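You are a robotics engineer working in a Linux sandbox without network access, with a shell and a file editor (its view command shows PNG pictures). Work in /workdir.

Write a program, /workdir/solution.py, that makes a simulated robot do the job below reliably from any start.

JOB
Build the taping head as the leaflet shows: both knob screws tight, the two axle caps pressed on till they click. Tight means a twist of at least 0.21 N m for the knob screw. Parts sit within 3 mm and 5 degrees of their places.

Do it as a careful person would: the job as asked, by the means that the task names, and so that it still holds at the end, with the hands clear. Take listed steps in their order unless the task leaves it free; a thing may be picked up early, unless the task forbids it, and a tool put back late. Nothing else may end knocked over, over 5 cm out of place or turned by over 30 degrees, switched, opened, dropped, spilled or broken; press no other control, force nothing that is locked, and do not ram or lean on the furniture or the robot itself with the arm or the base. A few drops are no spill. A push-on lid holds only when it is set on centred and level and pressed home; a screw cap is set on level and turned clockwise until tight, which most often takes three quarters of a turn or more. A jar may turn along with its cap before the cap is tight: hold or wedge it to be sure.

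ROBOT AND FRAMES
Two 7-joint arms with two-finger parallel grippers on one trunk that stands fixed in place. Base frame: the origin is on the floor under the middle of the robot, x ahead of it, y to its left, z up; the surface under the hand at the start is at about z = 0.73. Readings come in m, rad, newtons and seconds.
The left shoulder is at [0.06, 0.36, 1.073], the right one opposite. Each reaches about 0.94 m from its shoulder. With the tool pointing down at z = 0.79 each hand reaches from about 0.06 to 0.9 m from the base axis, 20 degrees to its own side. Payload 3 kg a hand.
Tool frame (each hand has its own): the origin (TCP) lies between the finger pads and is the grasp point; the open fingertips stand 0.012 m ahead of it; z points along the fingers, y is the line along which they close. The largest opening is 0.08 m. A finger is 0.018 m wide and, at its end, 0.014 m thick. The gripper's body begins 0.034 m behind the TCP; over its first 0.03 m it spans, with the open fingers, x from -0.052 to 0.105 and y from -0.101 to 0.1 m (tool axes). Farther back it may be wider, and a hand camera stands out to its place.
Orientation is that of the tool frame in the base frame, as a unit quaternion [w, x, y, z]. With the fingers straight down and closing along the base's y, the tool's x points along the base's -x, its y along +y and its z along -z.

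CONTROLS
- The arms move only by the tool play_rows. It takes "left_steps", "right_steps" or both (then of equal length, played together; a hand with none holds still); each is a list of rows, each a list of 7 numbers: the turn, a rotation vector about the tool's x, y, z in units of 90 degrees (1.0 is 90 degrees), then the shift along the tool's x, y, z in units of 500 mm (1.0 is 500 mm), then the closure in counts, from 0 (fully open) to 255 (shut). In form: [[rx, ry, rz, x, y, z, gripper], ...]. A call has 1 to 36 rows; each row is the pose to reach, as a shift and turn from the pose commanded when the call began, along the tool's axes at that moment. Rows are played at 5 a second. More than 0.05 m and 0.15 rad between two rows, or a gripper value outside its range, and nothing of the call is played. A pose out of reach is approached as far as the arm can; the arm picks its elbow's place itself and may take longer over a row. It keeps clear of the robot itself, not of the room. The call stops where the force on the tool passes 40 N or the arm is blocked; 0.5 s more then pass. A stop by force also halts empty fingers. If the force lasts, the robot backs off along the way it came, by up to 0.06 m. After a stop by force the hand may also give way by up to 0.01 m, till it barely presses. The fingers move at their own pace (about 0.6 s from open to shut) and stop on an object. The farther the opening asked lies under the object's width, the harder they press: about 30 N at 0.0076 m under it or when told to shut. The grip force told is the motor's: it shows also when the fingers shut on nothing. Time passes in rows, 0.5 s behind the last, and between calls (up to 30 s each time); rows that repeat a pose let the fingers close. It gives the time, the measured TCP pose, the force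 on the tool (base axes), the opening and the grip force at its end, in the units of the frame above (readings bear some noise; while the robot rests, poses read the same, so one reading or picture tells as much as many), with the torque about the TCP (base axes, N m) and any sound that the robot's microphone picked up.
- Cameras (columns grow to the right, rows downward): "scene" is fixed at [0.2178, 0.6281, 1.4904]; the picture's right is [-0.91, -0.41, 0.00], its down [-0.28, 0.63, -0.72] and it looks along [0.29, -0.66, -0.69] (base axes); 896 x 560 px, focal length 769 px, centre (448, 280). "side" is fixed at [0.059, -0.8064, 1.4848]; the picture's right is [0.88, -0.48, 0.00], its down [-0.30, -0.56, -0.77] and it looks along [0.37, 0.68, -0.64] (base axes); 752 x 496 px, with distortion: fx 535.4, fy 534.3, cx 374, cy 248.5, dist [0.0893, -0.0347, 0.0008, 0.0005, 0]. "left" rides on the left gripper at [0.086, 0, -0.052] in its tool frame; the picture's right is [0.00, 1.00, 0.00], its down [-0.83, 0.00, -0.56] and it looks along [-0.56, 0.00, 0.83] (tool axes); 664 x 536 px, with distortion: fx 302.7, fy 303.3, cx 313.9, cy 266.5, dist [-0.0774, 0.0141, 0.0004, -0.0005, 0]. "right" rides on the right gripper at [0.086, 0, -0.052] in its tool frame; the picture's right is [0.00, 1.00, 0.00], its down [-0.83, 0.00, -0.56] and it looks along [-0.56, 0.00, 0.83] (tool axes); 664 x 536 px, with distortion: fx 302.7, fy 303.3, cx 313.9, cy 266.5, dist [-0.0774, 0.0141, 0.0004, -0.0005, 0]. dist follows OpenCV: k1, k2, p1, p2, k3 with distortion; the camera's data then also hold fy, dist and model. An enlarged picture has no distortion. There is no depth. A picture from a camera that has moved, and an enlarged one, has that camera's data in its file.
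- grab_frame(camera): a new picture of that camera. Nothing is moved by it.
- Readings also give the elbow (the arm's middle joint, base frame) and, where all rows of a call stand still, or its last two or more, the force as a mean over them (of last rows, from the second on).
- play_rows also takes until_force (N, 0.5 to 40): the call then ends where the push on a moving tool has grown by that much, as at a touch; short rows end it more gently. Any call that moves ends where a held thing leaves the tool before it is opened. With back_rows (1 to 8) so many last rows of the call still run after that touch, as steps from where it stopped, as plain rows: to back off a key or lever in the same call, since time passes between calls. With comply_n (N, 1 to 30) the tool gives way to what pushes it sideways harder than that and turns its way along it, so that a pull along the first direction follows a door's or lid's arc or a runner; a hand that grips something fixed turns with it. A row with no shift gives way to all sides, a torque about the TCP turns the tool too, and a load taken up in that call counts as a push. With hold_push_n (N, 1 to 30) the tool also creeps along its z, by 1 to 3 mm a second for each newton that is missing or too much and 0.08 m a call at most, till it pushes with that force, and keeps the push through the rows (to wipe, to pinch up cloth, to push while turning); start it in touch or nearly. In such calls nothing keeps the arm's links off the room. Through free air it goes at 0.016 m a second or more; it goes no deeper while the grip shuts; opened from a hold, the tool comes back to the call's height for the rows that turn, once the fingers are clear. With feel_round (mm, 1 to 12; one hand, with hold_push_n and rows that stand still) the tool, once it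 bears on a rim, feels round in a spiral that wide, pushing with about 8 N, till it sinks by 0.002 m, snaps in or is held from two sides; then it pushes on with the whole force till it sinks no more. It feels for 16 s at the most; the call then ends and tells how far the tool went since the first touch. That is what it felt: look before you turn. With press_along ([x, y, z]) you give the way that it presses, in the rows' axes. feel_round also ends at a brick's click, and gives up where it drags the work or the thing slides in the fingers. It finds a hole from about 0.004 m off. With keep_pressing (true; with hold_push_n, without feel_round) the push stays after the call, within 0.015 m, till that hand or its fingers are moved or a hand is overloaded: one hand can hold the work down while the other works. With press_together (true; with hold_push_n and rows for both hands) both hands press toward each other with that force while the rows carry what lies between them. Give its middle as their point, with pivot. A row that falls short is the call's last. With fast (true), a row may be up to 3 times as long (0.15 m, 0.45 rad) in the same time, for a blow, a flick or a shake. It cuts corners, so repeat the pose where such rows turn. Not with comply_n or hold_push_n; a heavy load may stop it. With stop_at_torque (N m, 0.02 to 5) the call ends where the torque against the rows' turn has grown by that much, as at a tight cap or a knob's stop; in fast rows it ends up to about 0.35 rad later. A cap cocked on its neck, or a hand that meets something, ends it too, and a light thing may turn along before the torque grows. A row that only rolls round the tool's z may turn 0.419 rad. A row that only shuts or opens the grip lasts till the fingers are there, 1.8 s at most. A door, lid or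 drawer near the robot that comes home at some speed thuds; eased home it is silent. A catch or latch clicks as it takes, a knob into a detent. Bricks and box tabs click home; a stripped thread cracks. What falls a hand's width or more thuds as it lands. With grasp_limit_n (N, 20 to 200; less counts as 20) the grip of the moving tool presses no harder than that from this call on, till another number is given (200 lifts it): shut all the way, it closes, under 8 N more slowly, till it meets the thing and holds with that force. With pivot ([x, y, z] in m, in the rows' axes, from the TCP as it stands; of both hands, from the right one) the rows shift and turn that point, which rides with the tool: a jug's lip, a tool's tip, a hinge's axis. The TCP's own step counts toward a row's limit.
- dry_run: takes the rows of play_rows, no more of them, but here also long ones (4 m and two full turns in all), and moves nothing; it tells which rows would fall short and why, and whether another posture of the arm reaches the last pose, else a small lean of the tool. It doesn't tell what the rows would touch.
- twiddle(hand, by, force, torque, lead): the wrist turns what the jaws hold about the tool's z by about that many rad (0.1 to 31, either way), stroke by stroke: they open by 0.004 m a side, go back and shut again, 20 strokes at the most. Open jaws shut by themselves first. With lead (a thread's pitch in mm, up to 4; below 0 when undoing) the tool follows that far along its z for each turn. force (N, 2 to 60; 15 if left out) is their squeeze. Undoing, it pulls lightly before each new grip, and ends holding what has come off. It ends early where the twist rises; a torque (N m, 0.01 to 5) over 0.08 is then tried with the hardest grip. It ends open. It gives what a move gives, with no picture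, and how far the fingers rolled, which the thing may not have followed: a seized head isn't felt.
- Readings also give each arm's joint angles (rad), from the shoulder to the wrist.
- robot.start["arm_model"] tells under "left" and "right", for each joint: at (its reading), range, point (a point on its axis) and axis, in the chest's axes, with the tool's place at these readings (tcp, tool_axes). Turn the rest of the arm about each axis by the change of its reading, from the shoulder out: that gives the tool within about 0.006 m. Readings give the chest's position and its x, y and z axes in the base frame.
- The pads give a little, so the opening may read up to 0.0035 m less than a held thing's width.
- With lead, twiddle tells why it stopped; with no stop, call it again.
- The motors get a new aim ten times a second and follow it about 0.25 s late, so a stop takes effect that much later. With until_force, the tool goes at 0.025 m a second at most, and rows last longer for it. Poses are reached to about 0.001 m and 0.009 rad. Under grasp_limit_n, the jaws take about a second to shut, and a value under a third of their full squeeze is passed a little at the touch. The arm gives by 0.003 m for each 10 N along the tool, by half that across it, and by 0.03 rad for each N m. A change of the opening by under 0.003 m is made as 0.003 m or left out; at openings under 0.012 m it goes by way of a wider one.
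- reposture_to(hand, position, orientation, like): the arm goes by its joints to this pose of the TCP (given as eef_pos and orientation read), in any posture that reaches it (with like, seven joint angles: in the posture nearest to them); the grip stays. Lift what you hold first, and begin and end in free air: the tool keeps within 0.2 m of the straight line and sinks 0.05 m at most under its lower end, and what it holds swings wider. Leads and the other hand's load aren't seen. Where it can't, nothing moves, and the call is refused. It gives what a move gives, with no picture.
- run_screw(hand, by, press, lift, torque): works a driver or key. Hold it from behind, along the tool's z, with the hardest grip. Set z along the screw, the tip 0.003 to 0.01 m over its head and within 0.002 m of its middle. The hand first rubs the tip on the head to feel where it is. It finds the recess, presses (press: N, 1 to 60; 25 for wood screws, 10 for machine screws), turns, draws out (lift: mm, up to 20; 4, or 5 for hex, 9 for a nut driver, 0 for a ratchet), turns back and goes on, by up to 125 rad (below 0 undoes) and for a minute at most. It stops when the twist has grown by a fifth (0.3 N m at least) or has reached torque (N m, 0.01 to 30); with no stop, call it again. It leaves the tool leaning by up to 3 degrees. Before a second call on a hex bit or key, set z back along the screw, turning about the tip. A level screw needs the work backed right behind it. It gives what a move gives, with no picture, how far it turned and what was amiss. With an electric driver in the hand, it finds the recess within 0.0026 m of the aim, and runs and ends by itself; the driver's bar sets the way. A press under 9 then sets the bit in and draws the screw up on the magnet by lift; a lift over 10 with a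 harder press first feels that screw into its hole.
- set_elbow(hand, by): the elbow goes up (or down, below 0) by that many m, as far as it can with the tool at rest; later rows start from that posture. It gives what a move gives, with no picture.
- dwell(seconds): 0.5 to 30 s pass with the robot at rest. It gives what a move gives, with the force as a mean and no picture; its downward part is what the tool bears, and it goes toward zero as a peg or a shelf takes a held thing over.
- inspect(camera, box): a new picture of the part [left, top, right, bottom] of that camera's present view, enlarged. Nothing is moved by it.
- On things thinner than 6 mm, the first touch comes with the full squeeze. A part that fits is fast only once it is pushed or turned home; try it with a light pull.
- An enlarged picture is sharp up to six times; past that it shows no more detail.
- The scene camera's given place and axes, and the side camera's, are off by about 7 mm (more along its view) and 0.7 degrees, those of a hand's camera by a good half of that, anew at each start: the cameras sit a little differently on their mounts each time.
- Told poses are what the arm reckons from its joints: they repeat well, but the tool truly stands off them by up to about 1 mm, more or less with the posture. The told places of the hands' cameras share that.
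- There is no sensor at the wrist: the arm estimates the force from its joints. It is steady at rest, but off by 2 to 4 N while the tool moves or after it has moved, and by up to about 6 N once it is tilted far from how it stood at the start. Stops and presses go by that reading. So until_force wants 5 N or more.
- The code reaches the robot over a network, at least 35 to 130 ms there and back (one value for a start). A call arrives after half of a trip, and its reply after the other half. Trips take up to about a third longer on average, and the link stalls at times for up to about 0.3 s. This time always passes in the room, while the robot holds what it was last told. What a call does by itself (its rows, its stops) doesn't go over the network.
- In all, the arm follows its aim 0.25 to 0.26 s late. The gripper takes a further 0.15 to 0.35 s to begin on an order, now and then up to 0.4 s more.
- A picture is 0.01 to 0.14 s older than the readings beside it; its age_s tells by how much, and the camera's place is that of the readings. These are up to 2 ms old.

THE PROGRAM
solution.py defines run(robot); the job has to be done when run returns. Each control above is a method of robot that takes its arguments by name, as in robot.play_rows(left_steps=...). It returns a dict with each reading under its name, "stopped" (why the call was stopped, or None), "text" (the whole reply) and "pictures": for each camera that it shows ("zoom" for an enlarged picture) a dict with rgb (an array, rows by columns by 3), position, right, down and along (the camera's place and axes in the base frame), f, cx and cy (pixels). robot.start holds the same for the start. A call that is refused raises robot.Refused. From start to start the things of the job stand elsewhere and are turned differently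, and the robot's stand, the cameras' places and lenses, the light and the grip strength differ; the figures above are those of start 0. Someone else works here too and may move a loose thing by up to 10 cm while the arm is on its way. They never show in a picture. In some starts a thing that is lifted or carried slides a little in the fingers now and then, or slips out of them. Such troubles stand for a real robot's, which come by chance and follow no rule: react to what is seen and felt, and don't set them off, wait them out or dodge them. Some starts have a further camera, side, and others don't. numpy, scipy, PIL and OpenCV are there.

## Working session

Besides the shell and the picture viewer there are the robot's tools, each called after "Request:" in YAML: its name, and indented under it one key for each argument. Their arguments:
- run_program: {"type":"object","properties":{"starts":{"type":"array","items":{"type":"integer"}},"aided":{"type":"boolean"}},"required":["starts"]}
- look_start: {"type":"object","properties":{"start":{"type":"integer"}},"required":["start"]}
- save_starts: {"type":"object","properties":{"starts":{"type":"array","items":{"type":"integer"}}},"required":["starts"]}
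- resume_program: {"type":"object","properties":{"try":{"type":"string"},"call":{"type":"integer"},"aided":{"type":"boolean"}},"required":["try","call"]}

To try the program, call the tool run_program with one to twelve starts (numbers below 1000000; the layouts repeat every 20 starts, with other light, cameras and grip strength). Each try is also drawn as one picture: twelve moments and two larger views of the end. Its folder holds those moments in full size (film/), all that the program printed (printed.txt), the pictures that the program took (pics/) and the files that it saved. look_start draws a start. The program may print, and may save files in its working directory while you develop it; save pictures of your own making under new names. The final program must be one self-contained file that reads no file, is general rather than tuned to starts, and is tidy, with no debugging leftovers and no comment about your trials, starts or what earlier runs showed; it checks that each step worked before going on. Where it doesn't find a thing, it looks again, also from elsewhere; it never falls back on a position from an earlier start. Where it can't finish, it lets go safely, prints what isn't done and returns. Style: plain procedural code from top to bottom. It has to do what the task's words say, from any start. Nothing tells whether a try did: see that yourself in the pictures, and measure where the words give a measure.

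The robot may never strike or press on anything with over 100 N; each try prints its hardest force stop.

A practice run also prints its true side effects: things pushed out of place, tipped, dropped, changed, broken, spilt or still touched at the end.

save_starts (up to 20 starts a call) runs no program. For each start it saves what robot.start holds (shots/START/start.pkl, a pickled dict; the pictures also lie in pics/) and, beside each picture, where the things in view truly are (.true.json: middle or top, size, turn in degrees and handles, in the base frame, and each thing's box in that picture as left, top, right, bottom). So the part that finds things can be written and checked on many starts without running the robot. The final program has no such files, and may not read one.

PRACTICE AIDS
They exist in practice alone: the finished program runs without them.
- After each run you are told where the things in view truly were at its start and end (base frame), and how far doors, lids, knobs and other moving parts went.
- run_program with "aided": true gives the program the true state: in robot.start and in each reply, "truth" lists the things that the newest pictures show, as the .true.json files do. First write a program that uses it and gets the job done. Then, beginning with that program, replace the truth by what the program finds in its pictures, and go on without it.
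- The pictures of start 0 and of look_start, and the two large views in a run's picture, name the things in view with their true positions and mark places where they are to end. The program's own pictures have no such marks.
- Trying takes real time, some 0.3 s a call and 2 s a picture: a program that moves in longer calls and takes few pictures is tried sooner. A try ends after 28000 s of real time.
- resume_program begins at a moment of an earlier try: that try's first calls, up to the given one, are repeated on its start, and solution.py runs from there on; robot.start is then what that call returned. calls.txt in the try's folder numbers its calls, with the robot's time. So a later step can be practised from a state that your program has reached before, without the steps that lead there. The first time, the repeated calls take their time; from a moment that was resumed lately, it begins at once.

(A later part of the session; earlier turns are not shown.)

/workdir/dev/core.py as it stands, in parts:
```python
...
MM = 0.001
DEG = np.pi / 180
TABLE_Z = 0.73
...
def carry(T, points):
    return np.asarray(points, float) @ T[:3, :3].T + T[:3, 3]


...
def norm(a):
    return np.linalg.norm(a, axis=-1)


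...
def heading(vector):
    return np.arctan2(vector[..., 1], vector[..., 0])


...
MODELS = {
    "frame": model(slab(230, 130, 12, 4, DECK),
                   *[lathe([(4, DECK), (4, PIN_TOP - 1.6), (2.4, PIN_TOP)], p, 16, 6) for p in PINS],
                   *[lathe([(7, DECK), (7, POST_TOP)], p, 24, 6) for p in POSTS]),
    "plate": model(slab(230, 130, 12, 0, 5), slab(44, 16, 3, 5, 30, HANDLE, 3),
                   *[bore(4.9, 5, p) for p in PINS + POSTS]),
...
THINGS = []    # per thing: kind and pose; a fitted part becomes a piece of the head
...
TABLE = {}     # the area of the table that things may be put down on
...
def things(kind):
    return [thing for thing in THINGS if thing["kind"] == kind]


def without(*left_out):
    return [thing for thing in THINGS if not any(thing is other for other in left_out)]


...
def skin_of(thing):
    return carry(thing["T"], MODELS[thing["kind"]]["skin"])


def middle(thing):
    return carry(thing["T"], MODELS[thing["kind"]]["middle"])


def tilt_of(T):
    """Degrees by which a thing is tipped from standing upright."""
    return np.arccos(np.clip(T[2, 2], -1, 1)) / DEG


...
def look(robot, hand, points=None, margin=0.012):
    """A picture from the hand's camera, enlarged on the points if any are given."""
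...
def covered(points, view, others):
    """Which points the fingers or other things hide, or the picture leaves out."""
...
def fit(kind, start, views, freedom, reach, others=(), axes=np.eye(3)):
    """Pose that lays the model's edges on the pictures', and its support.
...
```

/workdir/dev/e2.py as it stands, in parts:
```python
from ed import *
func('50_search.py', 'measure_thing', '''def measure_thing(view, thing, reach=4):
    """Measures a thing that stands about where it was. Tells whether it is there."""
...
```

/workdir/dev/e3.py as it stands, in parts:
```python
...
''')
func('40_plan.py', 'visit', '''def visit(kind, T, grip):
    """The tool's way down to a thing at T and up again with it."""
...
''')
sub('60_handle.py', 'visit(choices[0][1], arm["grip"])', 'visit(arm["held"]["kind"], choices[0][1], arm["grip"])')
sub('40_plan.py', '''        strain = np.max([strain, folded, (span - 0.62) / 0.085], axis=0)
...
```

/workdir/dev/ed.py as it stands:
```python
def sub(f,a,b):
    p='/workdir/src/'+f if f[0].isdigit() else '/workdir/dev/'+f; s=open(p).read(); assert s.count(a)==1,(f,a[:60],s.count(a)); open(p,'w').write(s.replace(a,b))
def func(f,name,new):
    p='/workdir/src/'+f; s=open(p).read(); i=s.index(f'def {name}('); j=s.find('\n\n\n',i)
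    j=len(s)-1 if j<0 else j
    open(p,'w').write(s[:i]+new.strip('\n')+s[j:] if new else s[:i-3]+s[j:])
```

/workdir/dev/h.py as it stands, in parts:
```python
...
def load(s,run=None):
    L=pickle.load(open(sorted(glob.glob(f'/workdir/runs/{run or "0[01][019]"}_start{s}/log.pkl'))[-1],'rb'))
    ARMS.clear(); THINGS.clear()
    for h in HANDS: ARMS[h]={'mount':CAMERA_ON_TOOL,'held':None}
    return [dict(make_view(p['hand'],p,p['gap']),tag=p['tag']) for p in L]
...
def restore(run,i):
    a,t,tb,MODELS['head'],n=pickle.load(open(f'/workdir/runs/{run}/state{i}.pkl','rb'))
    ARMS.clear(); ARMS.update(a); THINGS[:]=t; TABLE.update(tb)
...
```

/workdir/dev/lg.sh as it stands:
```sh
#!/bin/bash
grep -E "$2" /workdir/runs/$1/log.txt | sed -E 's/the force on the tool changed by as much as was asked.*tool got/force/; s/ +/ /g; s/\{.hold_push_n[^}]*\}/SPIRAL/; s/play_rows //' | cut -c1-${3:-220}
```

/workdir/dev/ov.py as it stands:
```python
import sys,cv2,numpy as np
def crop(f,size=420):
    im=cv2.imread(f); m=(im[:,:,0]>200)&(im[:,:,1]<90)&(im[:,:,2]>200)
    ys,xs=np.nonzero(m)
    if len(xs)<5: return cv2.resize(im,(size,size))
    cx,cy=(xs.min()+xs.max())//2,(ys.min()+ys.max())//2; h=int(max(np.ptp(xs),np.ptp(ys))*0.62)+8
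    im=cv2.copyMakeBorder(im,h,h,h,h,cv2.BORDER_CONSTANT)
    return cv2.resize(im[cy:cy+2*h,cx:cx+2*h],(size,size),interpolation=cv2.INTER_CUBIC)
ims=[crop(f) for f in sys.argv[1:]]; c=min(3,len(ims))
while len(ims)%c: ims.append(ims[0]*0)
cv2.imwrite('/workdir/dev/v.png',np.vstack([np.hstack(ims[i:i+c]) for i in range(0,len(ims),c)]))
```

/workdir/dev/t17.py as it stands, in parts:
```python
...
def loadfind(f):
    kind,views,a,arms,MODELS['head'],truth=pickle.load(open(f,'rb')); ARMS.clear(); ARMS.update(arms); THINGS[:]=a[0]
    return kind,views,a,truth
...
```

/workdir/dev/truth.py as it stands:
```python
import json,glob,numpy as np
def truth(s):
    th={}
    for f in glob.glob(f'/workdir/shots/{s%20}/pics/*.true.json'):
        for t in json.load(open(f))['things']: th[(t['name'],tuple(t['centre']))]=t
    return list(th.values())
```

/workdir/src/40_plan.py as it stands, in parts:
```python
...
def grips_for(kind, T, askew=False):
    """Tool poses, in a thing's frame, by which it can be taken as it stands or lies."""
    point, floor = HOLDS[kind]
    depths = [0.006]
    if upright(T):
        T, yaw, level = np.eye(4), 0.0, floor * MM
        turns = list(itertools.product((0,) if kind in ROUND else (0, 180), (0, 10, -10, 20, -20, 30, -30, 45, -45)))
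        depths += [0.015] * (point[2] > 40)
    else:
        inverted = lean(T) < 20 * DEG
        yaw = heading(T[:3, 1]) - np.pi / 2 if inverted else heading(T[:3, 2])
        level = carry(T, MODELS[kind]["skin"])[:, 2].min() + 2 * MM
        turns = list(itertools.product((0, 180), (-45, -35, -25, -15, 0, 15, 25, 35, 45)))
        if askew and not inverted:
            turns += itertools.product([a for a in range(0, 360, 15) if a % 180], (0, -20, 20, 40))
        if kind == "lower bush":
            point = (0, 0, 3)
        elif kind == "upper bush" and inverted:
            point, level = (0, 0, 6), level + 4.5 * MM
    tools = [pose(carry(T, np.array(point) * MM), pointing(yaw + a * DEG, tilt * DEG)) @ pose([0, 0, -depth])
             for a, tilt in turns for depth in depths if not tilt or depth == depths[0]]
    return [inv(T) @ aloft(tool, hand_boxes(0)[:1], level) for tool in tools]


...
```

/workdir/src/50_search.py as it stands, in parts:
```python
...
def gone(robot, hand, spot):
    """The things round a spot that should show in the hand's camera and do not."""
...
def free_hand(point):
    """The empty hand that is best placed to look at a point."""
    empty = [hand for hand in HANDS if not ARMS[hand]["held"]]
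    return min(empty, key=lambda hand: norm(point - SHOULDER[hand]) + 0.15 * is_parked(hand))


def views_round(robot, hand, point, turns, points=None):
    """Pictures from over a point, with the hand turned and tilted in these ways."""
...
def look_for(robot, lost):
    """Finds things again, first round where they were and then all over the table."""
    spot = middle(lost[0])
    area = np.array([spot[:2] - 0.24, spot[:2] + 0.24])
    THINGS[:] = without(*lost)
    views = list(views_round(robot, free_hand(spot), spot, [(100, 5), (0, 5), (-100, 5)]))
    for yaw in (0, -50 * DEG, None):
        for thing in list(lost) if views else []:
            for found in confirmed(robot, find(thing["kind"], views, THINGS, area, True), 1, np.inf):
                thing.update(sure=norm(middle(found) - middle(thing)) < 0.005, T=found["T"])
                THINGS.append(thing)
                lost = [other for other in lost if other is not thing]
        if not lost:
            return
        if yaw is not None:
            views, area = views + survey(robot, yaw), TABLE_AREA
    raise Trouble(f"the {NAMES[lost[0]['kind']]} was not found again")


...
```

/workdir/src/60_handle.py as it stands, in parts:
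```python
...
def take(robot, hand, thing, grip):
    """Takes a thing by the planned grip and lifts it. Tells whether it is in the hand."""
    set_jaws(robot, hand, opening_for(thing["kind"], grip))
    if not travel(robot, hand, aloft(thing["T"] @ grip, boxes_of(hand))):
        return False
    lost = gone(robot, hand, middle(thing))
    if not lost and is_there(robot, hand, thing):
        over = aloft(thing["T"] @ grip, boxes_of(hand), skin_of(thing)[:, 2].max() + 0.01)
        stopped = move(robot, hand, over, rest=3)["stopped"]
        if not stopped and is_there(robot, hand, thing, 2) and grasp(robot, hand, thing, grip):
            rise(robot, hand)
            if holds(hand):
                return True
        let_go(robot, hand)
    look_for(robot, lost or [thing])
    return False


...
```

```bash
cd /workdir/dev && cat h.py t17.py && python - <<'E'
import pickle,numpy as np
from core import *
np.set_printoptions(precision=4,suppress=True)
a,t,tb,m,c=pickle.load(open('/workdir/runs/022_start82/state99.pkl','rb'))
MODELS['head']=m
for th in t: print(th['kind'],middle(th),round(tilt_of(th['T'])))
E
```

```text
import sys,glob,pickle,time; sys.path.insert(0,'/workdir/dev')
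import core; from core import *
from truth import truth
np.set_printoptions(precision=3,suppress=True,linewidth=170)
KIND={'head frame':'frame','spacer sleeve':'sleeve','guide roller':'guide','wiper roller':'wiper','press roller':'press','flanged bush':'lower bush','tape chute':'chute','cover plate':'plate','knob screw':'screw','axle cap':'cap'}
def load(s,run=None):
    L=pickle.load(open(sorted(glob.glob(f'/workdir/runs/{run or "0[01][019]"}_start{s}/log.pkl'))[-1],'rb'))
    ARMS.clear(); THINGS.clear()
    for h in HANDS: ARMS[h]={'mount':CAMERA_ON_TOOL,'held':None}
    return [dict(make_view(p['hand'],p,p['gap']),tag=p['tag']) for p in L]
def overlay(view,things,scale=1):
    im=np.clip(view['image'][:,:,::-1],0,255).astype(np.uint8); im=cv2.resize(im,None,fx=scale,fy=scale,interpolation=cv2.INTER_CUBIC)
    for t in things:
        e=visible_edges(t['kind'],t['T'],view,[o for o in things if o is not t])
        for u,v in project(view,carry(t['T'],e[:,:3])): cv2.circle(im,(int(((u+.5)*scale-.5)*16),int(((v+.5)*scale-.5)*16)),12,(255,0,255),-1,cv2.LINE_AA,4)
    return im
def sheet(ims,cols,name='/workdir/dev/v.png',sc=1):
    ims=list(ims)
    while len(ims)%cols: ims.append(np.zeros_like(ims[0]))
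    o=np.vstack([np.hstack(ims[i:i+cols]) for i in range(0,len(ims),cols)])
    cv2.imwrite(name,cv2.resize(o,None,fx=sc,fy=sc,interpolation=cv2.INTER_AREA))
import json,os
def restore(run,i):
    a,t,tb,MODELS['head'],n=pickle.load(open(f'/workdir/runs/{run}/state{i}.pkl','rb'))
    ARMS.clear(); ARMS.update(a); THINGS[:]=t; TABLE.update(tb)
def pics(run,lo,hi,hand=None,gap=0.08):
    out=[]
    for f in sorted(glob.glob(f'/workdir/runs/{run}/pics/*.png'),key=lambda f:int(os.path.basename(f).split('_')[0])):
        n,c=os.path.basename(f)[:-4].split('_')[:2]
        if lo<=int(n)<=hi and (c in HANDS or (c=='zoom' and hand)):
            p=json.load(open(f[:-4]+'.json')); p['rgb']=cv2.imread(f)[:,:,::-1]
            out.append(dict(make_view(c if c in HANDS else hand,p,gap),n=int(n)))
    return out
from h import *
def loadfind(f):
    kind,views,a,arms,MODELS['head'],truth=pickle.load(open(f,'rb')); ARMS.clear(); ARMS.update(arms); THINGS[:]=a[0]
    return kind,views,a,truth
if __name__=='__main__':
    kind,views,a,truth=loadfind(sys.argv[1]); p=np.array(eval(sys.argv[2])); ims=[]
    for v in views:
        u=project(v,p).astype(int); im=np.clip(v['image'][:,:,::-1],0,255).astype(np.uint8)
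        ims.append(cv2.resize(cv2.getRectSubPix(im,(140,140),tuple(map(float,u))),None,fx=3,fy=3,interpolation=cv2.INTER_CUBIC))
    sheet(ims,3)
easel [ 0.7068 -0.0529  0.8608] 60
head [ 0.4022 -0.082   0.7804] 0
block [ 0.4643 -0.3897  0.7448] 0
plate [ 0.3098 -0.4011  0.7447] 0
wiper [0.2656 0.2274 0.7633] 0
chute [ 0.2675 -0.0516  0.7637] 0
sleeve [ 0.5099 -0.2204  0.7645] 0
sleeve [0.5612 0.1306 0.7649] 0
guide [ 0.5399 -0.021   0.7638] 0
guide [0.411  0.1478 0.7639] 0
guide [0.2544 0.1409 0.7635] 0
screw [ 0.4371 -0.266   0.7409] 65
screw [ 0.6053 -0.512   0.7402] 65
cap [ 0.5214 -0.3096  0.7382] 0
cap [ 0.4104 -0.5514  0.7379] 0
```

```bash
cd /workdir && N=70 python dev/sum.py 022_start84 | cut -c1-200
```

```text
##### 022_start84 [565 785s] end | Stopped: the tape chute could not be fitted. / Not fitted: tape chute, spacer sleeve, spacer sleeve, cover plate, knob screw, knob screw, axle cap, axle cap
  0 lower bush | [77 120s] FORCED DROP lower bush
  0 lower bush | [80 124s] > look_for (lower bush@[0.453 0.155 0.797])
  0 lower bush | [89 137s] find lower bush ['[0.406 0.163 0.739] 0.74/1.63 t0', '[0.407 0.16 0.74 ] 0.41/1.08 t119', '[0.406 0.163 0.738] 0.40/1.06 t180']
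  0 lower bush | [115 166s] play_rows {'until_force': 10} | stopped in row 5 (left hand): force | F [-0.1, 1.3, 1.4] M [-0.1, 0.05, -0.06] gap 0.0146 z 0.8413
  1 press | [136 198s] FORCED DROP press
  1 press | [139 202s] > look_for (press@[0.602 0.227 0.797])
  1 press | [148 217s] find press ['[0.619 0.213 0.754] 0.87/1.47 t90']
  7 chute | [376 506s] FORCED DROP chute
  7 chute | [379 510s] > look_for (chute@[ 0.465 -0.036 0.824])
  7 chute | [389 529s] find chute ['[0.485 0.01 0.74 ] 0.84/1.69 t90', '[0.485 0.01 0.742] 0.66/1.51 t90', '[0.485 0.01 0.75 ] 0.62/1.23 t90', '[0.486 0.01 0.752] 0.56/1.17 t90']
  7 chute | [399 544s] fit measure_thing chute share 0.59 n112 d[0.5 0. 0.1] r[-0. 0. -0.4]
  7 chute | [399 544s] MULTI 0.59 d[ 0.3 -0. 0.1]
  7 chute | [399 544s] > look_for (chute@[0.485 0.01 0.74 ])
  7 chute | [408 556s] find chute ['[0.485 0.01 0.74 ] 0.76/1.61 t90', '[0.484 0.009 0.742] 0.60/1.45 t90', '[0.485 0.01 0.75 ] 0.57/1.19 t90', '[0.486 0.011 0.749] 0.43/1.04 t90']
  7 chute | [411 563s] < take = False cpu3.1
  7 chute | [418 570s] fit measure_thing chute share 0.62 n112 d[0.7 0.2 0.2] r[-0. 0. -0.2]
  7 chute | [418 570s] MULTI 0.63 d[0.6 0.2 0.2]
  7 chute | [418 570s] > look_for (chute@[0.485 0.01 0.74 ])
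  7 chute | [427 582s] find chute ['[0.485 0.01 0.741] 0.76/1.61 t90', '[0.484 0.01 0.743] 0.58/1.43 t90', '[0.485 0.01 0.75 ] 0.60/1.21 t90', '[0.486 0.011 0.75 ] 0.43/1.04 t90']
  7 chute | [430 589s] < take = False cpu3.2
  7 chute | [437 596s] fit measure_thing chute share 0.62 n112 d[0.6 0. 0.2] r[-0. 0. -0.3]
  7 chute | [437 596s] MULTI 0.63 d[0.5 0. 0.1]
  7 chute | [437 596s] > look_for (chute@[0.485 0.01 0.74 ])
  7 chute | [446 608s] find chute ['[0.485 0.01 0.741] 0.74/1.59 t90', '[0.485 0.01 0.743] 0.58/1.43 t90', '[0.485 0.01 0.75 ] 0.64/1.25 t90', '[0.486 0.011 0.748] 0.48/1.10 t90']
  7 chute | [449 617s] < take = False cpu4.2
  7 chute | [456 624s] fit measure_thing chute share 0.63 n112 d[0.5 0.3 0.1] r[-0. 0. -0.2]
  7 chute | [456 624s] MULTI 0.63 d[0.4 0.2 0.1]
  7 chute | [456 624s] > look_for (chute@[0.485 0.01 0.741])
  7 chute | [465 636s] find chute ['[0.485 0.01 0.74 ] 0.79/1.64 t90', '[0.484 0.009 0.742] 0.61/1.45 t90', '[0.485 0.01 0.75 ] 0.59/1.20 t90', '[0.486 0.011 0.748] 0.48/1.09 t90']
  7 chute | [468 644s] < take = False cpu4.2
  7 chute | [475 651s] fit measure_thing chute share 0.64 n112 d[0.7 0.2 0.2] r[-0. 0. -0.2]
  7 chute | [475 651s] MULTI 0.66 d[0.6 0.2 0.2]
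  7 chute | [475 651s] > look_for (chute@[0.485 0.01 0.74 ])
  7 chute | [484 663s] find chute ['[0.485 0.01 0.74 ] 0.76/1.61 t90', '[0.484 0.01 0.742] 0.59/1.44 t90', '[0.485 0.01 0.75 ] 0.54/1.15 t90', '[0.486 0.011 0.749] 0.40/1.01 t90']
  7 chute | [487 671s] < take = False cpu4.0
  7 chute | [494 678s] fit measure_thing chute share 0.57 n112 d[0.7 0.2 0.1] r[-0. 0. -0.2]
  7 chute | [494 678s] MULTI 0.57 d[0.5 0.2 0.2]
  7 chute | [494 678s] > look_for (chute@[0.485 0.01 0.74 ])
  7 chute | [503 690s] find chute ['[0.485 0.01 0.74 ] 0.76/1.61 t90', '[0.484 0.01 0.743] 0.62/1.46 t90', '[0.485 0.01 0.75 ] 0.54/1.15 t90', '[0.486 0.011 0.749] 0.47/1.08 t90']
  7 chute | [506 698s] < take = False cpu4.1
  7 chute | [513 705s] fit measure_thing chute share 0.59 n112 d[1. 0.2 0.2] r[-0. 0. -0.2]
  7 chute | [513 705s] MULTI 0.59 d[0.9 0.2 0.2]
  7 chute | [513 705s] > look_for (chute@[0.485 0.01 0.74 ])
  7 chute | [522 717s] find chute ['[0.485 0.01 0.741] 0.77/1.61 t90', '[0.484 0.01 0.742] 0.58/1.43 t90', '[0.485 0.01 0.75 ] 0.58/1.19 t90', '[0.486 0.011 0.749] 0.40/1.01 t90']
  7 chute | [525 725s] < take = False cpu4.0
  7 chute | [532 732s] fit measure_thing chute share 0.62 n112 d[0.6 0.2 0.2] r[-0. 0. -0.3]
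  7 chute | [532 732s] MULTI 0.62 d[0.5 0.2 0.2]
  7 chute | [532 732s] > look_for (chute@[0.485 0.01 0.74 ])
  7 chute | [541 744s] find chute ['[0.485 0.01 0.741] 0.77/1.62 t90', '[0.485 0.01 0.743] 0.61/1.46 t90', '[0.485 0.01 0.75 ] 0.58/1.20 t90', '[0.486 0.011 0.749] 0.43/1.04 t90']
  7 chute | [544 753s] < take = False cpu4.3
  7 chute | [551 760s] fit measure_thing chute share 0.62 n112 d[0.4 0.4 0.1] r[-0. 0. -0.3]
  7 chute | [551 760s] MULTI 0.62 d[0.2 0.3 0.1]
  7 chute | [551 760s] > look_for (chute@[0.485 0.01 0.74 ])
  7 chute | [560 772s] find chute ['[0.485 0.01 0.74 ] 0.81/1.66 t90', '[0.485 0.009 0.743] 0.64/1.49 t90', '[0.485 0.01 0.75 ] 0.59/1.20 t90', '[0.486 0.011 0.75 ] 0.42/1.03 t90']
  7 chute | [563 780s] < take = False cpu4.1
  ... 55
```

```bash
cd /workdir && ls runs/022_start84/o03[89]* runs/022_start84/o04[01]*; python dev/ov.py runs/022_start84/o039*_chute.jpg runs/022_start84/o041*_chute.jpg; N=70 python dev/sum.py 022_start87 | cut -c1-200 | head -24
```

```text
runs/022_start84/o0392_chute.jpg
runs/022_start84/o0399_chute.jpg
runs/022_start84/o0411_chute.jpg
runs/022_start84/o0418_chute.jpg
##### 022_start87 [727 1032s] end | Stopped: the tape chute could not be fitted. / Not fitted: tape chute, spacer sleeve, spacer sleeve, cover plate, knob screw, knob screw, axle cap, axle cap
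  0 lower bush | [76 110s] FORCED DROP lower bush
  0 lower bush | [77 111s] play_rows {} | heard: thud | F [-0.2, 1.0, 1.2] M [-0.13, 0.01, 0.05] gap 0.0352 z 0.8681
  0 lower bush | [79 113s] > look_for (lower bush@[ 0.321 -0.072 0.859])
  0 lower bush | [88 128s] find lower bush ['[ 0.321 -0.072 0.739] 0.76/1.67 t0', '[ 0.324 -0.072 0.739] 0.48/1.14 t119', '[ 0.321 -0.072 0.738] 0.43/1.08 t180']
  1 press | [133 180s] FORCED DROP press
  1 press | [134 181s] play_rows {} | heard: thud | F [1.4, -0.7, 2.7] M [0.08, 0.03, -0.12] gap 0.067 z 0.9048
  1 press | [136 183s] > look_for (press@[0.554 0.119 0.884])
  1 press | [145 197s] find press ['[0.547 0.128 0.76 ] 0.91/1.56 t0']
  1 press | [164 219s] play_rows {} | heard: thud / stopped in row 8 (left hand): the held thing left the tool; the commanded pose is now the measured one | F [-0.8, -0.1, 0.0] M [0.02, -0.04, -0.02] 
  1 press | [164 219s] < put = None cpu0.0
  1 press | [168 221s] fit seated press share 0.06 n209 d[ 0.1 -0.1 1.2] r[0. 0. 0.]
  1 press | [169 221s] fit seated press share 0.05 n209 d[-0.1 -0.1 0.4] r[ 0. -0. 0.]
  1 press | [169 221s] < gap_over = None cpu0.7
  1 press | [169 221s] < finish = False cpu0.7
  1 press | [169 221s] > look_for (press@[ 0.534 -0.047 0.777])
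  1 press | [178 236s] find press ['[0.553 0.043 0.754] 0.85/1.43 t90', '[0.552 0.043 0.755] 0.83/1.41 t90']
  1 press | [198 266s] fit grip press share 0.87 n186 d[1.6 0. 0.9] r[ 0.1 -4. -0.3] TRUE d[-0.5 -0.1 1.2] tilt 94 vs 86.0
  1 press | [223 300s] fit grip press share 1.00 n124 d[-2.4 0.4 0.6] r[ 0.1 -0.1 -0.1] TRUE d[ 1.6 -0.4 -0.1] tilt 180 vs 0.1
  2 upper bush | [248 336s] FORCED DROP sleeve
  2 upper bush | [249 337s] play_rows {} | heard: thud | F [1.6, 0.0, 0.8] M [-0.09, 0.06, 0.12] gap 0.0413 z 0.9127
  2 upper bush | [251 339s] > look_for (sleeve@[0.29 0.156 0.888])
  2 upper bush | [260 353s] find sleeve ['[0.29 0.156 0.765] 0.72/1.15 t0']
  3 guide | [327 433s] play_rows {} | stopped in row 6 (left hand): the held thing left the tool; the commanded pose is now the measured one | F [-1.9, 0.2, 0.6] M [-0.01, -0.14, -0.06] gap 0.0 z 0.85
```

View /workdir/dev/v.png

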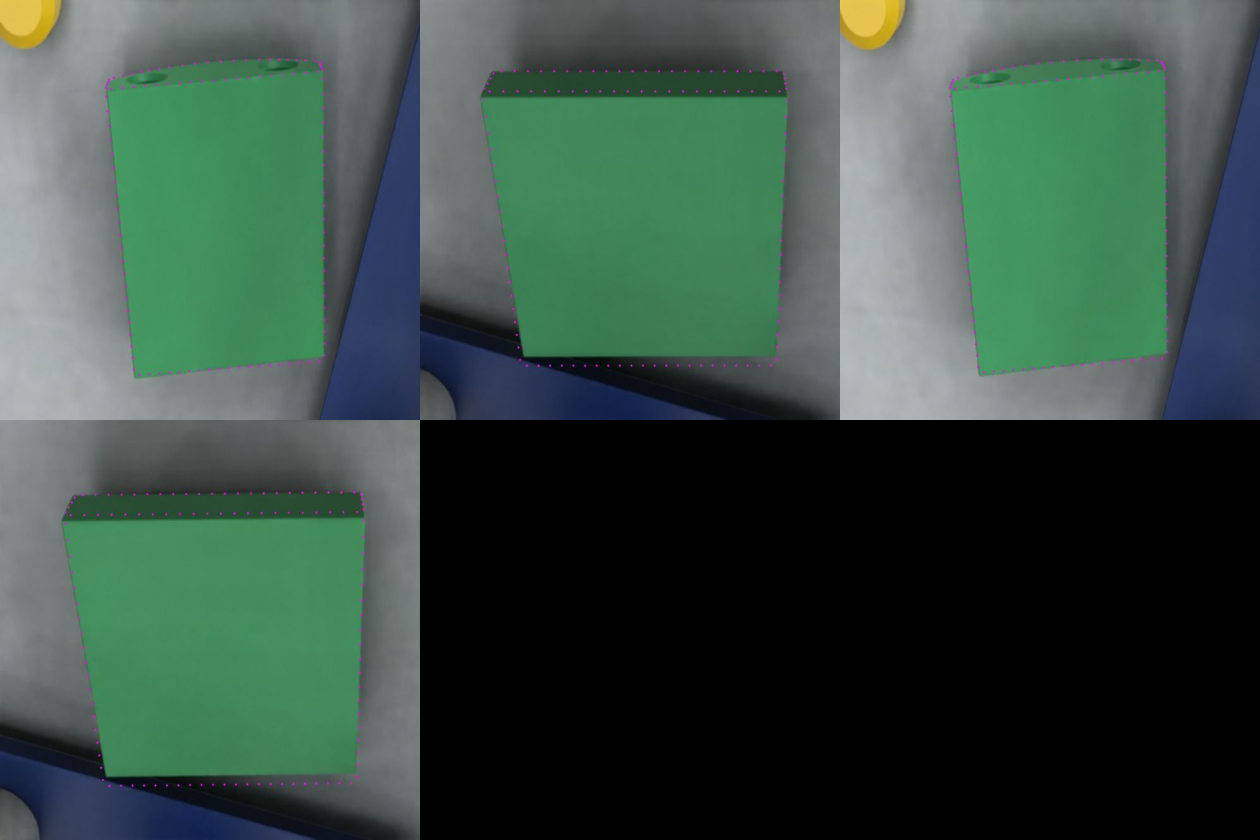

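```bash
cd /workdir && N=90 python dev/sum.py 022_start87 | cut -c1-200 | tail -8; N=90 python dev/sum.py 022_start85 | cut -c1-210 | tail -36
```

```text
  7 chute | [688 961s] > look_for (chute@[0.296 0.192 0.741])
  7 chute | [698 981s] find chute ['[0.296 0.193 0.741] 0.81/1.67 t90', '[0.296 0.193 0.743] 0.60/1.46 t90']
  7 chute | [701 987s] MULTI 0.80 d[-0. -0.1 -0.1]
  7 chute | [701 987s] < take = False cpu2.5
  7 chute | [708 994s] MULTI 0.71 d[ 1.3 3.3 -0.2]
  7 chute | [710 997s] fit measure_thing chute share 0.58 n150 d[-0.2 -3.2 -0.2] r[-0. 0. 3.6]
  7 chute | [710 997s] MULTI 0.62 d[-0.8 -5.5 -0.2]
  ... 94
  6 wiper | [505 724s] > look_for (wiper@[0.537 0.048 0.747])
  6 wiper | [515 742s] find wiper ['[0.532 0.041 0.747] 0.93/1.73 t90']
  6 wiper | [518 747s] < take = False cpu1.4
  7 chute | [563 826s] FORCED DROP chute
  7 chute | [566 830s] > look_for (chute@[0.527 0.327 0.824])
  7 chute | [575 845s] find chute ['[0.562 0.284 0.759] 0.84/1.38 t90', '[0.559 0.287 0.763] 0.38/0.75 t0', '[0.571 0.288 0.74 ] 0.33/0.71 t90']
  11 screw | [760 1106s] play_rows {} | stopped in row 4 (right hand): the held thing left the tool; the commanded pose is now the measured one | F [-0.4, 0.2, -2.6] M [-0.05, -0.05, 0.01] gap 0.0 z 0.8246
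  11 screw | [762 1109s] > look_for (screw@[ 0.615 -0.359 0.809])
  11 screw | [771 1124s] find screw ['[ 0.615 -0.348 0.772] 0.40/1.12 t65', '[ 0.626 -0.359 0.776] 0.34/0.88 t90']
  11 screw | [774 1131s] fit measure_thing screw share 0.34 n125 d[-0.8 0.1 -0. ] r[-0. -0. 3.5]
  11 screw | [774 1131s] MULTI 0.39 d[ 0.1 -1. 0.1]
  11 screw | [777 1136s] fit measure_thing screw share 0.22 n134 d[0. 0.5 0.1] r[-0. -0. -2.1]
  11 screw | [777 1136s] MULTI 0.31 d[-2.1 -4.1 -0.1]
  11 screw | [780 1141s] fit measure_thing screw share 0.31 n134 d[0.1 0.9 0.1] r[0. 0. 6.6]
  11 screw | [780 1141s] MULTI 0.33 d[-4.2 1.4 -0. ]
  11 screw | [783 1146s] fit measure_thing screw share 0.32 n133 d[-0.2 -1.2 -0. ] r[ 0. 0. -2.8]
  11 screw | [783 1146s] MULTI 0.34 d[-0.3 -1.8 -0. ]
  11 screw | [811 1179s] find screw ['[ 0.616 -0.348 0.772] 0.43/1.10 t65', '[ 0.615 -0.348 0.776] 0.30/0.82 t90']
  11 screw | [814 1190s] fit measure_thing screw share 0.36 n122 d[ 0.8 0.3 -0.1] r[ 0. -0. -3.]
  11 screw | [814 1190s] MULTI 0.44 d[-0.3 -1.1 0.1]
  11 screw | [817 1195s] fit measure_thing screw share 0.27 n132 d[0.4 0.5 0.1] r[-0. -0. -5.4]
  11 screw | [817 1195s] MULTI 0.33 d[-2.4 -4.2 -0. ]
  11 screw | [820 1200s] fit measure_thing screw share 0.33 n135 d[ 1. -0.6 0. ] r[-0. -0. -6.3]
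  11 screw | [820 1200s] MULTI 0.34 d[ 1.5 -4.9 -0. ]
  11 screw | [823 1204s] fit measure_thing screw share 0.22 n175 d[ 0.9 -2.3 -0.1] r[0. 0. 0.3]
  11 screw | [823 1204s] MULTI 0.36 d[-3. -4.6 0.1]
  11 screw | [851 1238s] find screw ['[ 0.616 -0.348 0.772] 0.43/1.07 t65', '[ 0.615 -0.348 0.776] 0.30/0.80 t90']
  11 screw | [854 1254s] fit measure_thing screw share 0.35 n125 d[ 0.5 0. -0.1] r[-0. -0. 0.2]
  11 screw | [854 1254s] MULTI 0.42 d[ 1.4 -1.1 0.1]
  11 screw | [857 1259s] fit measure_thing screw share 0.27 n132 d[0.7 0.2 0.1] r[-0. -0. -5.3]
  11 screw | [857 1259s] MULTI 0.35 d[-2.1 -4.5 -0. ]
  11 screw | [860 1264s] fit measure_thing screw share 0.33 n135 d[ 0.9 -0.6 0.1] r[-0. -0. -6.]
  11 screw | [860 1264s] MULTI 0.35 d[ 1.4 -4.9 -0. ]
  11 screw | [863 1268s] fit measure_thing screw share 0.29 n175 d[ 1.2 -2.5 0.1] r[0. 0. 1.]
  11 screw | [863 1268s] MULTI 0.35 d[-3.4 -4.4 -0.1]
  ... 64
```

```bash
cd /workdir && N=90 python dev/sum.py 022_start89 | cut -c1-210 | tail -14; tail -12 runs/022_start89/log.txt | cut -c1-200
```

```text
  11 screw | [561 769s] FORCED DROP screw
  11 screw | [562 770s] play_rows {} | heard: thud | F [-0.4, 1.2, 1.2] M [-0.09, -0.05, 0.02] gap 0.0466 z 0.8424
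  11 screw | [564 773s] > look_for (screw@[ 0.601 -0.519 0.833])
  11 screw | [573 785s] find screw ['[ 0.614 -0.527 0.74 ] 0.80/1.57 t65', '[ 0.612 -0.522 0.744] 0.41/1.17 t90', '[ 0.607 -0.524 0.749] 0.37/1.13 t180']
  12 screw | [650 1010s] fit measure_thing block share 0.34 n12 d[-0. -0.3 0. ] r[ 0. 0. -0.]
  12 screw | [650 1010s] MULTI 0.34 d[-0. -0.3 0. ]
  12 screw | [651 1012s] > look_for (block@[ 0.565 -0.389 0.745])
  12 screw | [662 1032s] find block ['[ 0.565 -0.39 0.745] 0.99/1.52 t0']
  13 cap | [719 1236s] fit measure_thing cap share 0.18 n89 d[1.1 1.1 0. ] r[-0. 0. 0.1]
  13 cap | [719 1236s] MULTI 0.29 d[-4.9 -5.3 0. ]
  13 cap | [721 1240s] > look_for (cap@[ 0.648 -0.36 0.738])
  13 cap | [730 1254s] find cap ['[ 0.683 -0.285 0.735] 0.93/1.76 t180', '[ 0.683 -0.285 0.738] 0.77/1.60 t0', '[ 0.683 -0.286 0.739] 0.64/1.46 t90']
  13 cap | [733 1260s] < take = False cpu1.9
  ... 34
[755 1282s]  < line_up = [ 0.5933 -0.1289  0.82  ]y79t0.1 cpu1.1
[755 1282s]  residual [-0.1  0.5  9. ]
[756 1284s]  play_rows {'until_force': 10} |  | F [-1.2, 0.6, 0.4] M [-0.05, -0.11, 0.11] gap 0.017 z 0.8362
[756 1284s]  lowered True [-0.4  0.2  0.1]
[756 1284s] < put = [ 0.5933 -0.1289  0.82  ]y79t0.1 cpu1.1
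[757 1285s]  play_rows {'until_force': 28} | heard: snap | F [-10.4, -3.9, 22.5] M [-0.11, -0.14, 0.05] gap 0.017 z 0.8322
[760 1289s]   fit measure_thing head share 0.86 n585 d[-0.1 -0.  -0.1] r[-0.  0.  0.]
[761 1289s]   fit seated cap share 1.00 n92 d[-0.1  0.1  0.2] r[ 0.2 -0.  -0. ]
[761 1289s]  < gap_over = 0.0002180686587506253 cpu0.6
[761 1289s] < finish = True cpu0.6
[761 1289s] ===== step 14 cap
[763 1303s] end
```

```bash
cd /workdir && dev/lg.sh 022_start89 "^\[(7[0-5][0-9]|76[0-9]) " 170 | sed -n 8,60p; ls runs/022_start89/*.png runs/022_start89/film | head -30; cd dev; python - <<'E'
from h import *
restore('022_start89',99)
for th in THINGS: print(th['kind'],middle(th),round(tilt_of(th['T'])), round(heading(th['T'][:3,0])/DEG))
print(TABLE)
E
```

```text
[704 1144s] twiddle {'hand': 'right', 'by': 31, 'torque': 0.34, 'lead': 1.25} | fingers rolled: 18.675 / strokes: 7 | F [-0.8, 0.8, -0.5] M [0.02, -0.04, 0.0] gap 0.0422 
[705 1212s] twiddle {'hand': 'right', 'by': 31, 'torque': 0.34, 'lead': 1.25} | fingers rolled: 10.838 / strokes: 7 / stopped: the twist at the wrist rose to the torque a
[706 1225s] twiddle {'hand': 'right', 'by': 2, 'torque': 0.34, 'lead': 1.25} | fingers rolled: 0.017 / strokes: 2 / stopped: the twist at the wrist rose to the torque ask
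[709 1227s] fit measure_thing head share 0.89 n269 d[ 0.3 -0.3 0. ] r[ 0.1 0. -0.2]
[710 1227s] fit seated screw share 1.00 n97 d[0.2 0.2 0.3] r[-0.1 -0. 0. ]
[710 1227s] < gap_over = 0.0003406146955547973 cpu0.5
[710 1227s] < finish = True cpu0.5
[710 1227s] ===== step 13 cap
[712 1227s] < next_move = (cap@[ 0.648 -0.36 0.738], right, [ 0.648 -0.3601 0.7446]y39t0.0, ([ 0.5935 -0.129 0.8199]y-81t0.1), head@[ 0.577 -0.087 0.787]) cpu0.7
[712 1227s] > take right cap@[ 0.648 -0.36 0.738] [ 0. -0. 0.0145]y0t0.0
[717 1234s] fit measure_thing cap share 1.00 n91 d[-0. -0.2 -0.1] r[ 0. -0. -0.5]
[719 1236s] fit measure_thing cap share 0.18 n89 d[1.1 1.1 0. ] r[-0. 0. 0.1]
[719 1236s] MULTI 0.29 d[-4.9 -5.3 0. ]
[721 1240s] > look_for (cap@[ 0.648 -0.36 0.738])
[730 1254s] find cap ['[ 0.683 -0.285 0.735] 0.93/1.76 t180', '[ 0.683 -0.285 0.738] 0.77/1.60 t0', '[ 0.683 -0.286 0.739] 0.64/1.46 t90']
[730 1254s] truly [([0.372, -0.23, 0.738], 0), ([0.683, -0.286, 0.738], 0)]
[733 1260s] fit measure_thing cap share 1.00 n59 d[-0.1 -0.1 0. ] r[ 0. -0. 1.]
[733 1260s] < confirmed = (cap@[ 0.683 -0.286 0.735]) cpu0.1
[733 1260s] < look_for = None cpu1.6
[733 1260s] < take = False cpu1.9
[735 1260s] < next_move = (cap@[ 0.372 -0.23 0.738], right, [ 0.372 -0.2303 0.7449]y64t0.0, ([ 0.5935 -0.129 0.8199]y-81t0.1), head@[ 0.577 -0.087 0.787]) cpu0.4
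[735 1260s] > take right cap@[ 0.372 -0.23 0.738] [ 0. -0. 0.0145]y0t0.0
[740 1264s] fit measure_thing cap share 1.00 n91 d[-0.1 -0. -0.1] r[ 0. -0. 0.5]
[742 1267s] fit measure_thing cap share 1.00 n90 d[ 0. -0. -0.4] r[ 0. -0. 2.1]
[744 1270s] {'until_force': 10} | | F [-0.4, 0.5, 2.4] M [0.02, 0.12, 0.14] gap 0.0296 z 0.7459
[745 1272s] < grasp = True cpu0.0
[746 1275s] < take = True cpu0.2
[746 1275s] > put right head@[ 0.577 -0.087 0.787] ([0.044 0.01 0.09 ]y0t0.0)
[750 1278s] fit grip cap share 0.95 n63 d[-0. -0. -0.] r[-0. -0. 0.] TRUE d[ 1.3 -0.5 0.1] tilt 1 vs 0.4
[751 1278s] fit measure_thing head share 0.89 n650 d[-0.4 0.1 -0.1] r[-0.1 0.1 0. ]
[753 1280s] fit grip cap share 1.00 n63 d[0.1 0.1 0.2] r[-0. -0. -0.] TRUE d[ 0.7 -0.2 -0. ] tilt 1 vs 0.3
[754 1280s] fit measure_thing head share 0.90 n548 d[ 0.2 -0.1 0. ] r[-0. -0.1 -0. ]
[755 1282s] < line_up = [ 0.5933 -0.1289 0.82 ]y79t0.1 cpu1.1
[755 1282s] residual [-0.1 0.5 9. ]
[756 1284s] {'until_force': 10} | | F [-1.2, 0.6, 0.4] M [-0.05, -0.11, 0.11] gap 0.017 z 0.8362
[756 1284s] lowered True [-0.4 0.2 0.1]
[756 1284s] < put = [ 0.5933 -0.1289 0.82 ]y79t0.1 cpu1.1
[757 1285s] {'until_force': 28} | heard: snap | F [-10.4, -3.9, 22.5] M [-0.11, -0.14, 0.05] gap 0.017 z 0.8322
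[760 1289s] fit measure_thing head share 0.86 n585 d[-0.1 -0. -0.1] r[-0. 0. 0.]
[761 1289s] fit seated cap share 1.00 n92 d[-0.1 0.1 0.2] r[ 0.2 -0. -0. ]
[761 1289s] < gap_over = 0.0002180686587506253 cpu0.6
[761 1289s] < finish = True cpu0.6
[761 1289s] ===== step 14 cap
[763 1303s] end
runs/022_start89/film.png

runs/022_start89/film:
00_0s.png
01_36s.png
02_80s.png
03_128s.png
04_185s.png
05_271s.png
06_386s.png
07_540s.png
08_743s.png
09_912s.png
10_1145s.png
11_1303s.png
easel [ 0.795 -0.053  0.86 ] 60 2
head [ 0.576 -0.087  0.787] 0 -81
block [ 0.565 -0.39   0.745] 0 90
cap [ 0.683 -0.286  0.735] 180 169
{'area': array([[ 0.347, -0.591],
       [ 0.73 ,  0.489]])}
```

```bash
cd /workdir/dev && ls ../runs/*/find*.pkl | wc -l && cat > t21.py <<'E'
from t17 import *
KINDS = {'head frame':'head','spacer sleeve':'sleeve','guide roller':'guide','wiper roller':'wiper','press roller':'press','flanged bush':'bush','tape chute':'chute','cover plate':'plate','knob screw':'screw','axle cap':'cap'}
res=[]
for f in sorted(glob.glob('/workdir/runs/0[12]*/find*.pkl')):
    try: kind,views,a,truth=loadfind(f)
    except Exception as e: continue
    if len(a)<3 or np.ptp(a[1][:,0])>0.5: continue
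    spot=np.r_[a[1].mean(0),0.73]
    for thing in without(*things("easel"),*things("head")):
        points, others = skin_of(thing), without(thing)
        if norm(points[:, :2] - spot[:2]).min() > 0.22: continue
        seeing=[v for v in views if covered(points, v, others).mean() < 0.4]
        if not seeing: continue
        T,sh=fit(thing['kind'],thing['T'],seeing,(3,3,0.5,0.1,0.1,3),3,others)
        tr=[norm(np.array(t['centre'])[:2]-middle(thing)[:2]) for t in truth if KINDS[t['name']] in thing['kind']]
        res.append((sh,thing['kind'],len(seeing),round(min(tr,default=9)*1000),round(norm(T[:3,3]-thing['T'][:3,3])*1000,1),round(tilt_of(thing['T'])),f[14:]))
res.sort()
print(len(res))
for r in res[:45]: print(round(r[0],2),*r[1:])
print([ (round(r[0],2),*r[1:]) for r in res[45:] if 7<r[3]<100 and r[1] not in('screw','plate')])
E
time python t21.py
```

```text
103
280
0.38 guide 3 8 1.1 0 022_start82/find265.pkl
0.4 screw 2 5 1.2 65 022_start84/find522.pkl
0.41 screw 2 5 1.1 65 022_start84/find560.pkl
0.42 screw 2 5 0.9 65 022_start84/find541.pkl
0.43 screw 2 5 0.6 65 022_start84/find503.pkl
0.43 screw 3 5 1.3 65 022_start84/find389.pkl
0.44 screw 2 5 2.1 65 022_start84/find446.pkl
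0.45 screw 2 5 1.5 65 022_start84/find408.pkl
0.45 screw 2 5 1.8 65 022_start84/find484.pkl
0.45 screw 2 5 0.7 65 022_start84/find427.pkl
0.46 screw 2 5 1.4 65 022_start84/find465.pkl
0.56 screw 2 1 0.5 65 018_start52/find669.pkl
0.57 screw 2 1 0.9 65 018_start52/find693.pkl
0.57 screw 2 1 1.3 65 018_start52/find642.pkl
0.57 screw 2 1 0.9 65 018_start52/find615.pkl
0.58 screw 2 1 0.8 65 018_start52/find717.pkl
0.59 screw 2 1 1.4 65 018_start52/find591.pkl
0.6 screw 3 1 1.4 65 020_start80/find369.pkl
0.61 sleeve 3 1 1.0 0 022_start99/find356.pkl
0.61 screw 2 1 0.9 65 020_start72/find401.pkl
0.63 sleeve 2 1 1.1 0 022_start84/find148.pkl
0.64 sleeve 3 1 0.6 0 020_start70/find108.pkl
0.66 sleeve 3 0 0.7 0 022_start85/find101.pkl
0.67 plate 1 0 0.9 0 020_start66/find313.pkl
0.67 sleeve 2 0 0.7 0 022_start85/find155.pkl
0.67 guide 3 1 0.3 0 022_start86/find173.pkl
0.67 sleeve 3 1 0.6 0 022_start89/find337.pkl
0.67 screw 2 2 0.5 65 022_start86/find416.pkl
0.67 sleeve 3 1 0.7 0 022_start85/find273.pkl
0.67 sleeve 2 1 0.4 0 022_start85/find575.pkl
0.68 sleeve 3 1 0.6 0 022_start87/find526.pkl
0.68 guide 2 1 0.2 0 022_start86/find173.pkl
0.69 sleeve 3 1 0.5 0 022_start84/find148.pkl
0.69 sleeve 3 1 0.4 0 018_start52/find120.pkl
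0.69 sleeve 3 1 0.8 0 022_start99/find169.pkl
0.7 sleeve 3 0 0.3 0 022_start87/find338.pkl
0.7 sleeve 2 0 0.2 0 022_start85/find273.pkl
0.7 sleeve 2 0 0.5 0 022_start89/find337.pkl
0.71 sleeve 3 1 0.3 0 022_start84/find427.pkl
0.71 sleeve 2 1 1.6 0 022_start86/find120.pkl
0.71 guide 2 1 0.7 0 022_start86/find173.pkl
0.71 sleeve 3 0 0.5 0 022_start85/find575.pkl
0.72 screw 3 1 0.3 65 018_start51/find278.pkl
0.72 sleeve 3 1 0.4 0 022_start84/find522.pkl
0.72 plate 3 2 2.3 0 022_start86/find230.pkl
[]
real	0m12.512s
user	0m10.936s
sys	0m0.826s
```

```bash
cd /workdir/dev && cat ed.py && python - <<'E'
from ed import *
func('50_search.py','gone','''def gone(views, spot, least):
    """The things round a spot that should show in the views and have less than this support there."""
    lost = []
    for thing in without(*things("easel"), *things("block")):
        points, others = skin_of(thing), without(thing)
        if thing.get("sure") or norm(points[:, :2] - spot[:2]).min() > 0.22:
            continue
        seeing = [view for view in views if covered(points, view, others).mean() < 0.4]
        if seeing and fit(thing["kind"], thing["T"], seeing, (3, 3, 0.5, 0.1, 0.1, 3), 3, others)[1] < least:
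            lost.append(thing)
    return lost
''')
sub('60_handle.py','lost = gone(robot, hand, middle(thing))','lost = gone([look(robot, hand)], middle(thing), 0.25)')
sub('50_search.py','''    views = list(views_round(robot, free_hand(spot), spot, [(100, 5), (0, 5), (-100, 5)]))
''','''    views = list(views_round(robot, free_hand(spot), spot, [(100, 5), (0, 5), (-100, 5)]))
    lost = lost + gone(views, spot, 0.5)
    THINGS[:] = without(*lost)
''')
sub('50_search.py','"""Finds things again, first round where they were and then all over the table."""','"""Finds things again, and any that they have knocked: first round where they were, then all over the table."""')
sub('40_plan.py','level = carry(T, MODELS[kind]["skin"])[:, 2].min() + 2 * MM','level = max(TABLE_Z, carry(T, MODELS[kind]["skin"])[:, 2].min()) + 2 * MM')
E
cat t20.py; cat truth.py | head -30
```

```text
def sub(f,a,b):
    p='/workdir/src/'+f if f[0].isdigit() else '/workdir/dev/'+f; s=open(p).read(); assert s.count(a)==1,(f,a[:60],s.count(a)); open(p,'w').write(s.replace(a,b))
def func(f,name,new):
    p='/workdir/src/'+f; s=open(p).read(); i=s.index(f'def {name}('); j=s.find('\n\n\n',i)
    j=len(s)-1 if j<0 else j
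    open(p,'w').write(s[:i]+new.strip('\n')+s[j:] if new else s[:i-3]+s[j:])
from h import *
def stock(run):
    ARMS.clear(); THINGS.clear(); MODELS['head']=MODELS['frame']
    for h in HANDS: ARMS[h]={'mount':CAMERA_ON_TOOL,'held':None}
    files=sorted(glob.glob(f'/workdir/runs/{run}/pics/*.png'))
    V=[v for v in pics(run,1,36)][:8]
    THINGS.extend(find_easel(V)); THINGS.extend(find('head',V,THINGS)[:1])
    Z=[v for v in pics(run,V[-1]['n']+1,90,'right') if v['n']>V[-1]['n']]
    calibrate('right',head(),Z[:5]); calibrate('left',head(),[dict(z,hand='left') for z in Z[5:10]])
    return V
if __name__=='__main__':
    V=stock('022_start94')
    for k in ('block','plate','press','wiper','chute'): THINGS.append(find(k,V,THINGS)[0])
    THINGS.extend(find('sleeve',V,THINGS)[:2])
    for m,st in guesses('guide',RESTS['guide'][0],V,TABLE_Z,TABLE_AREA,THINGS,14): print(round(m,2),st[0][:3,3])
    p=np.array([0.451,0.114,0.78]); ims=[]
    for v in V:
        u=project(v,p); print(u, covered(np.array([[0.451,0.114,0.795]]),v,THINGS))
        im=np.clip(v['image'][:,:,::-1],0,255).astype(np.uint8)
        if 0<u[0]<664 and 0<u[1]<536: ims.append(cv2.resize(cv2.getRectSubPix(im,(110,110),tuple(map(float,u))),None,fx=3,fy=3,interpolation=cv2.INTER_CUBIC))
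    print(fit('guide',pose([0.451,0.114,0.73]),best_views(V,p),(8,8,1,.1,.1,20),6,THINGS)[1])
    sheet(ims,4)
import json,glob,numpy as np
def truth(s):
    th={}
    for f in glob.glob(f'/workdir/shots/{s%20}/pics/*.true.json'):
        for t in json.load(open(f))['things']: th[(t['name'],tuple(t['centre']))]=t
    return list(th.values())
```

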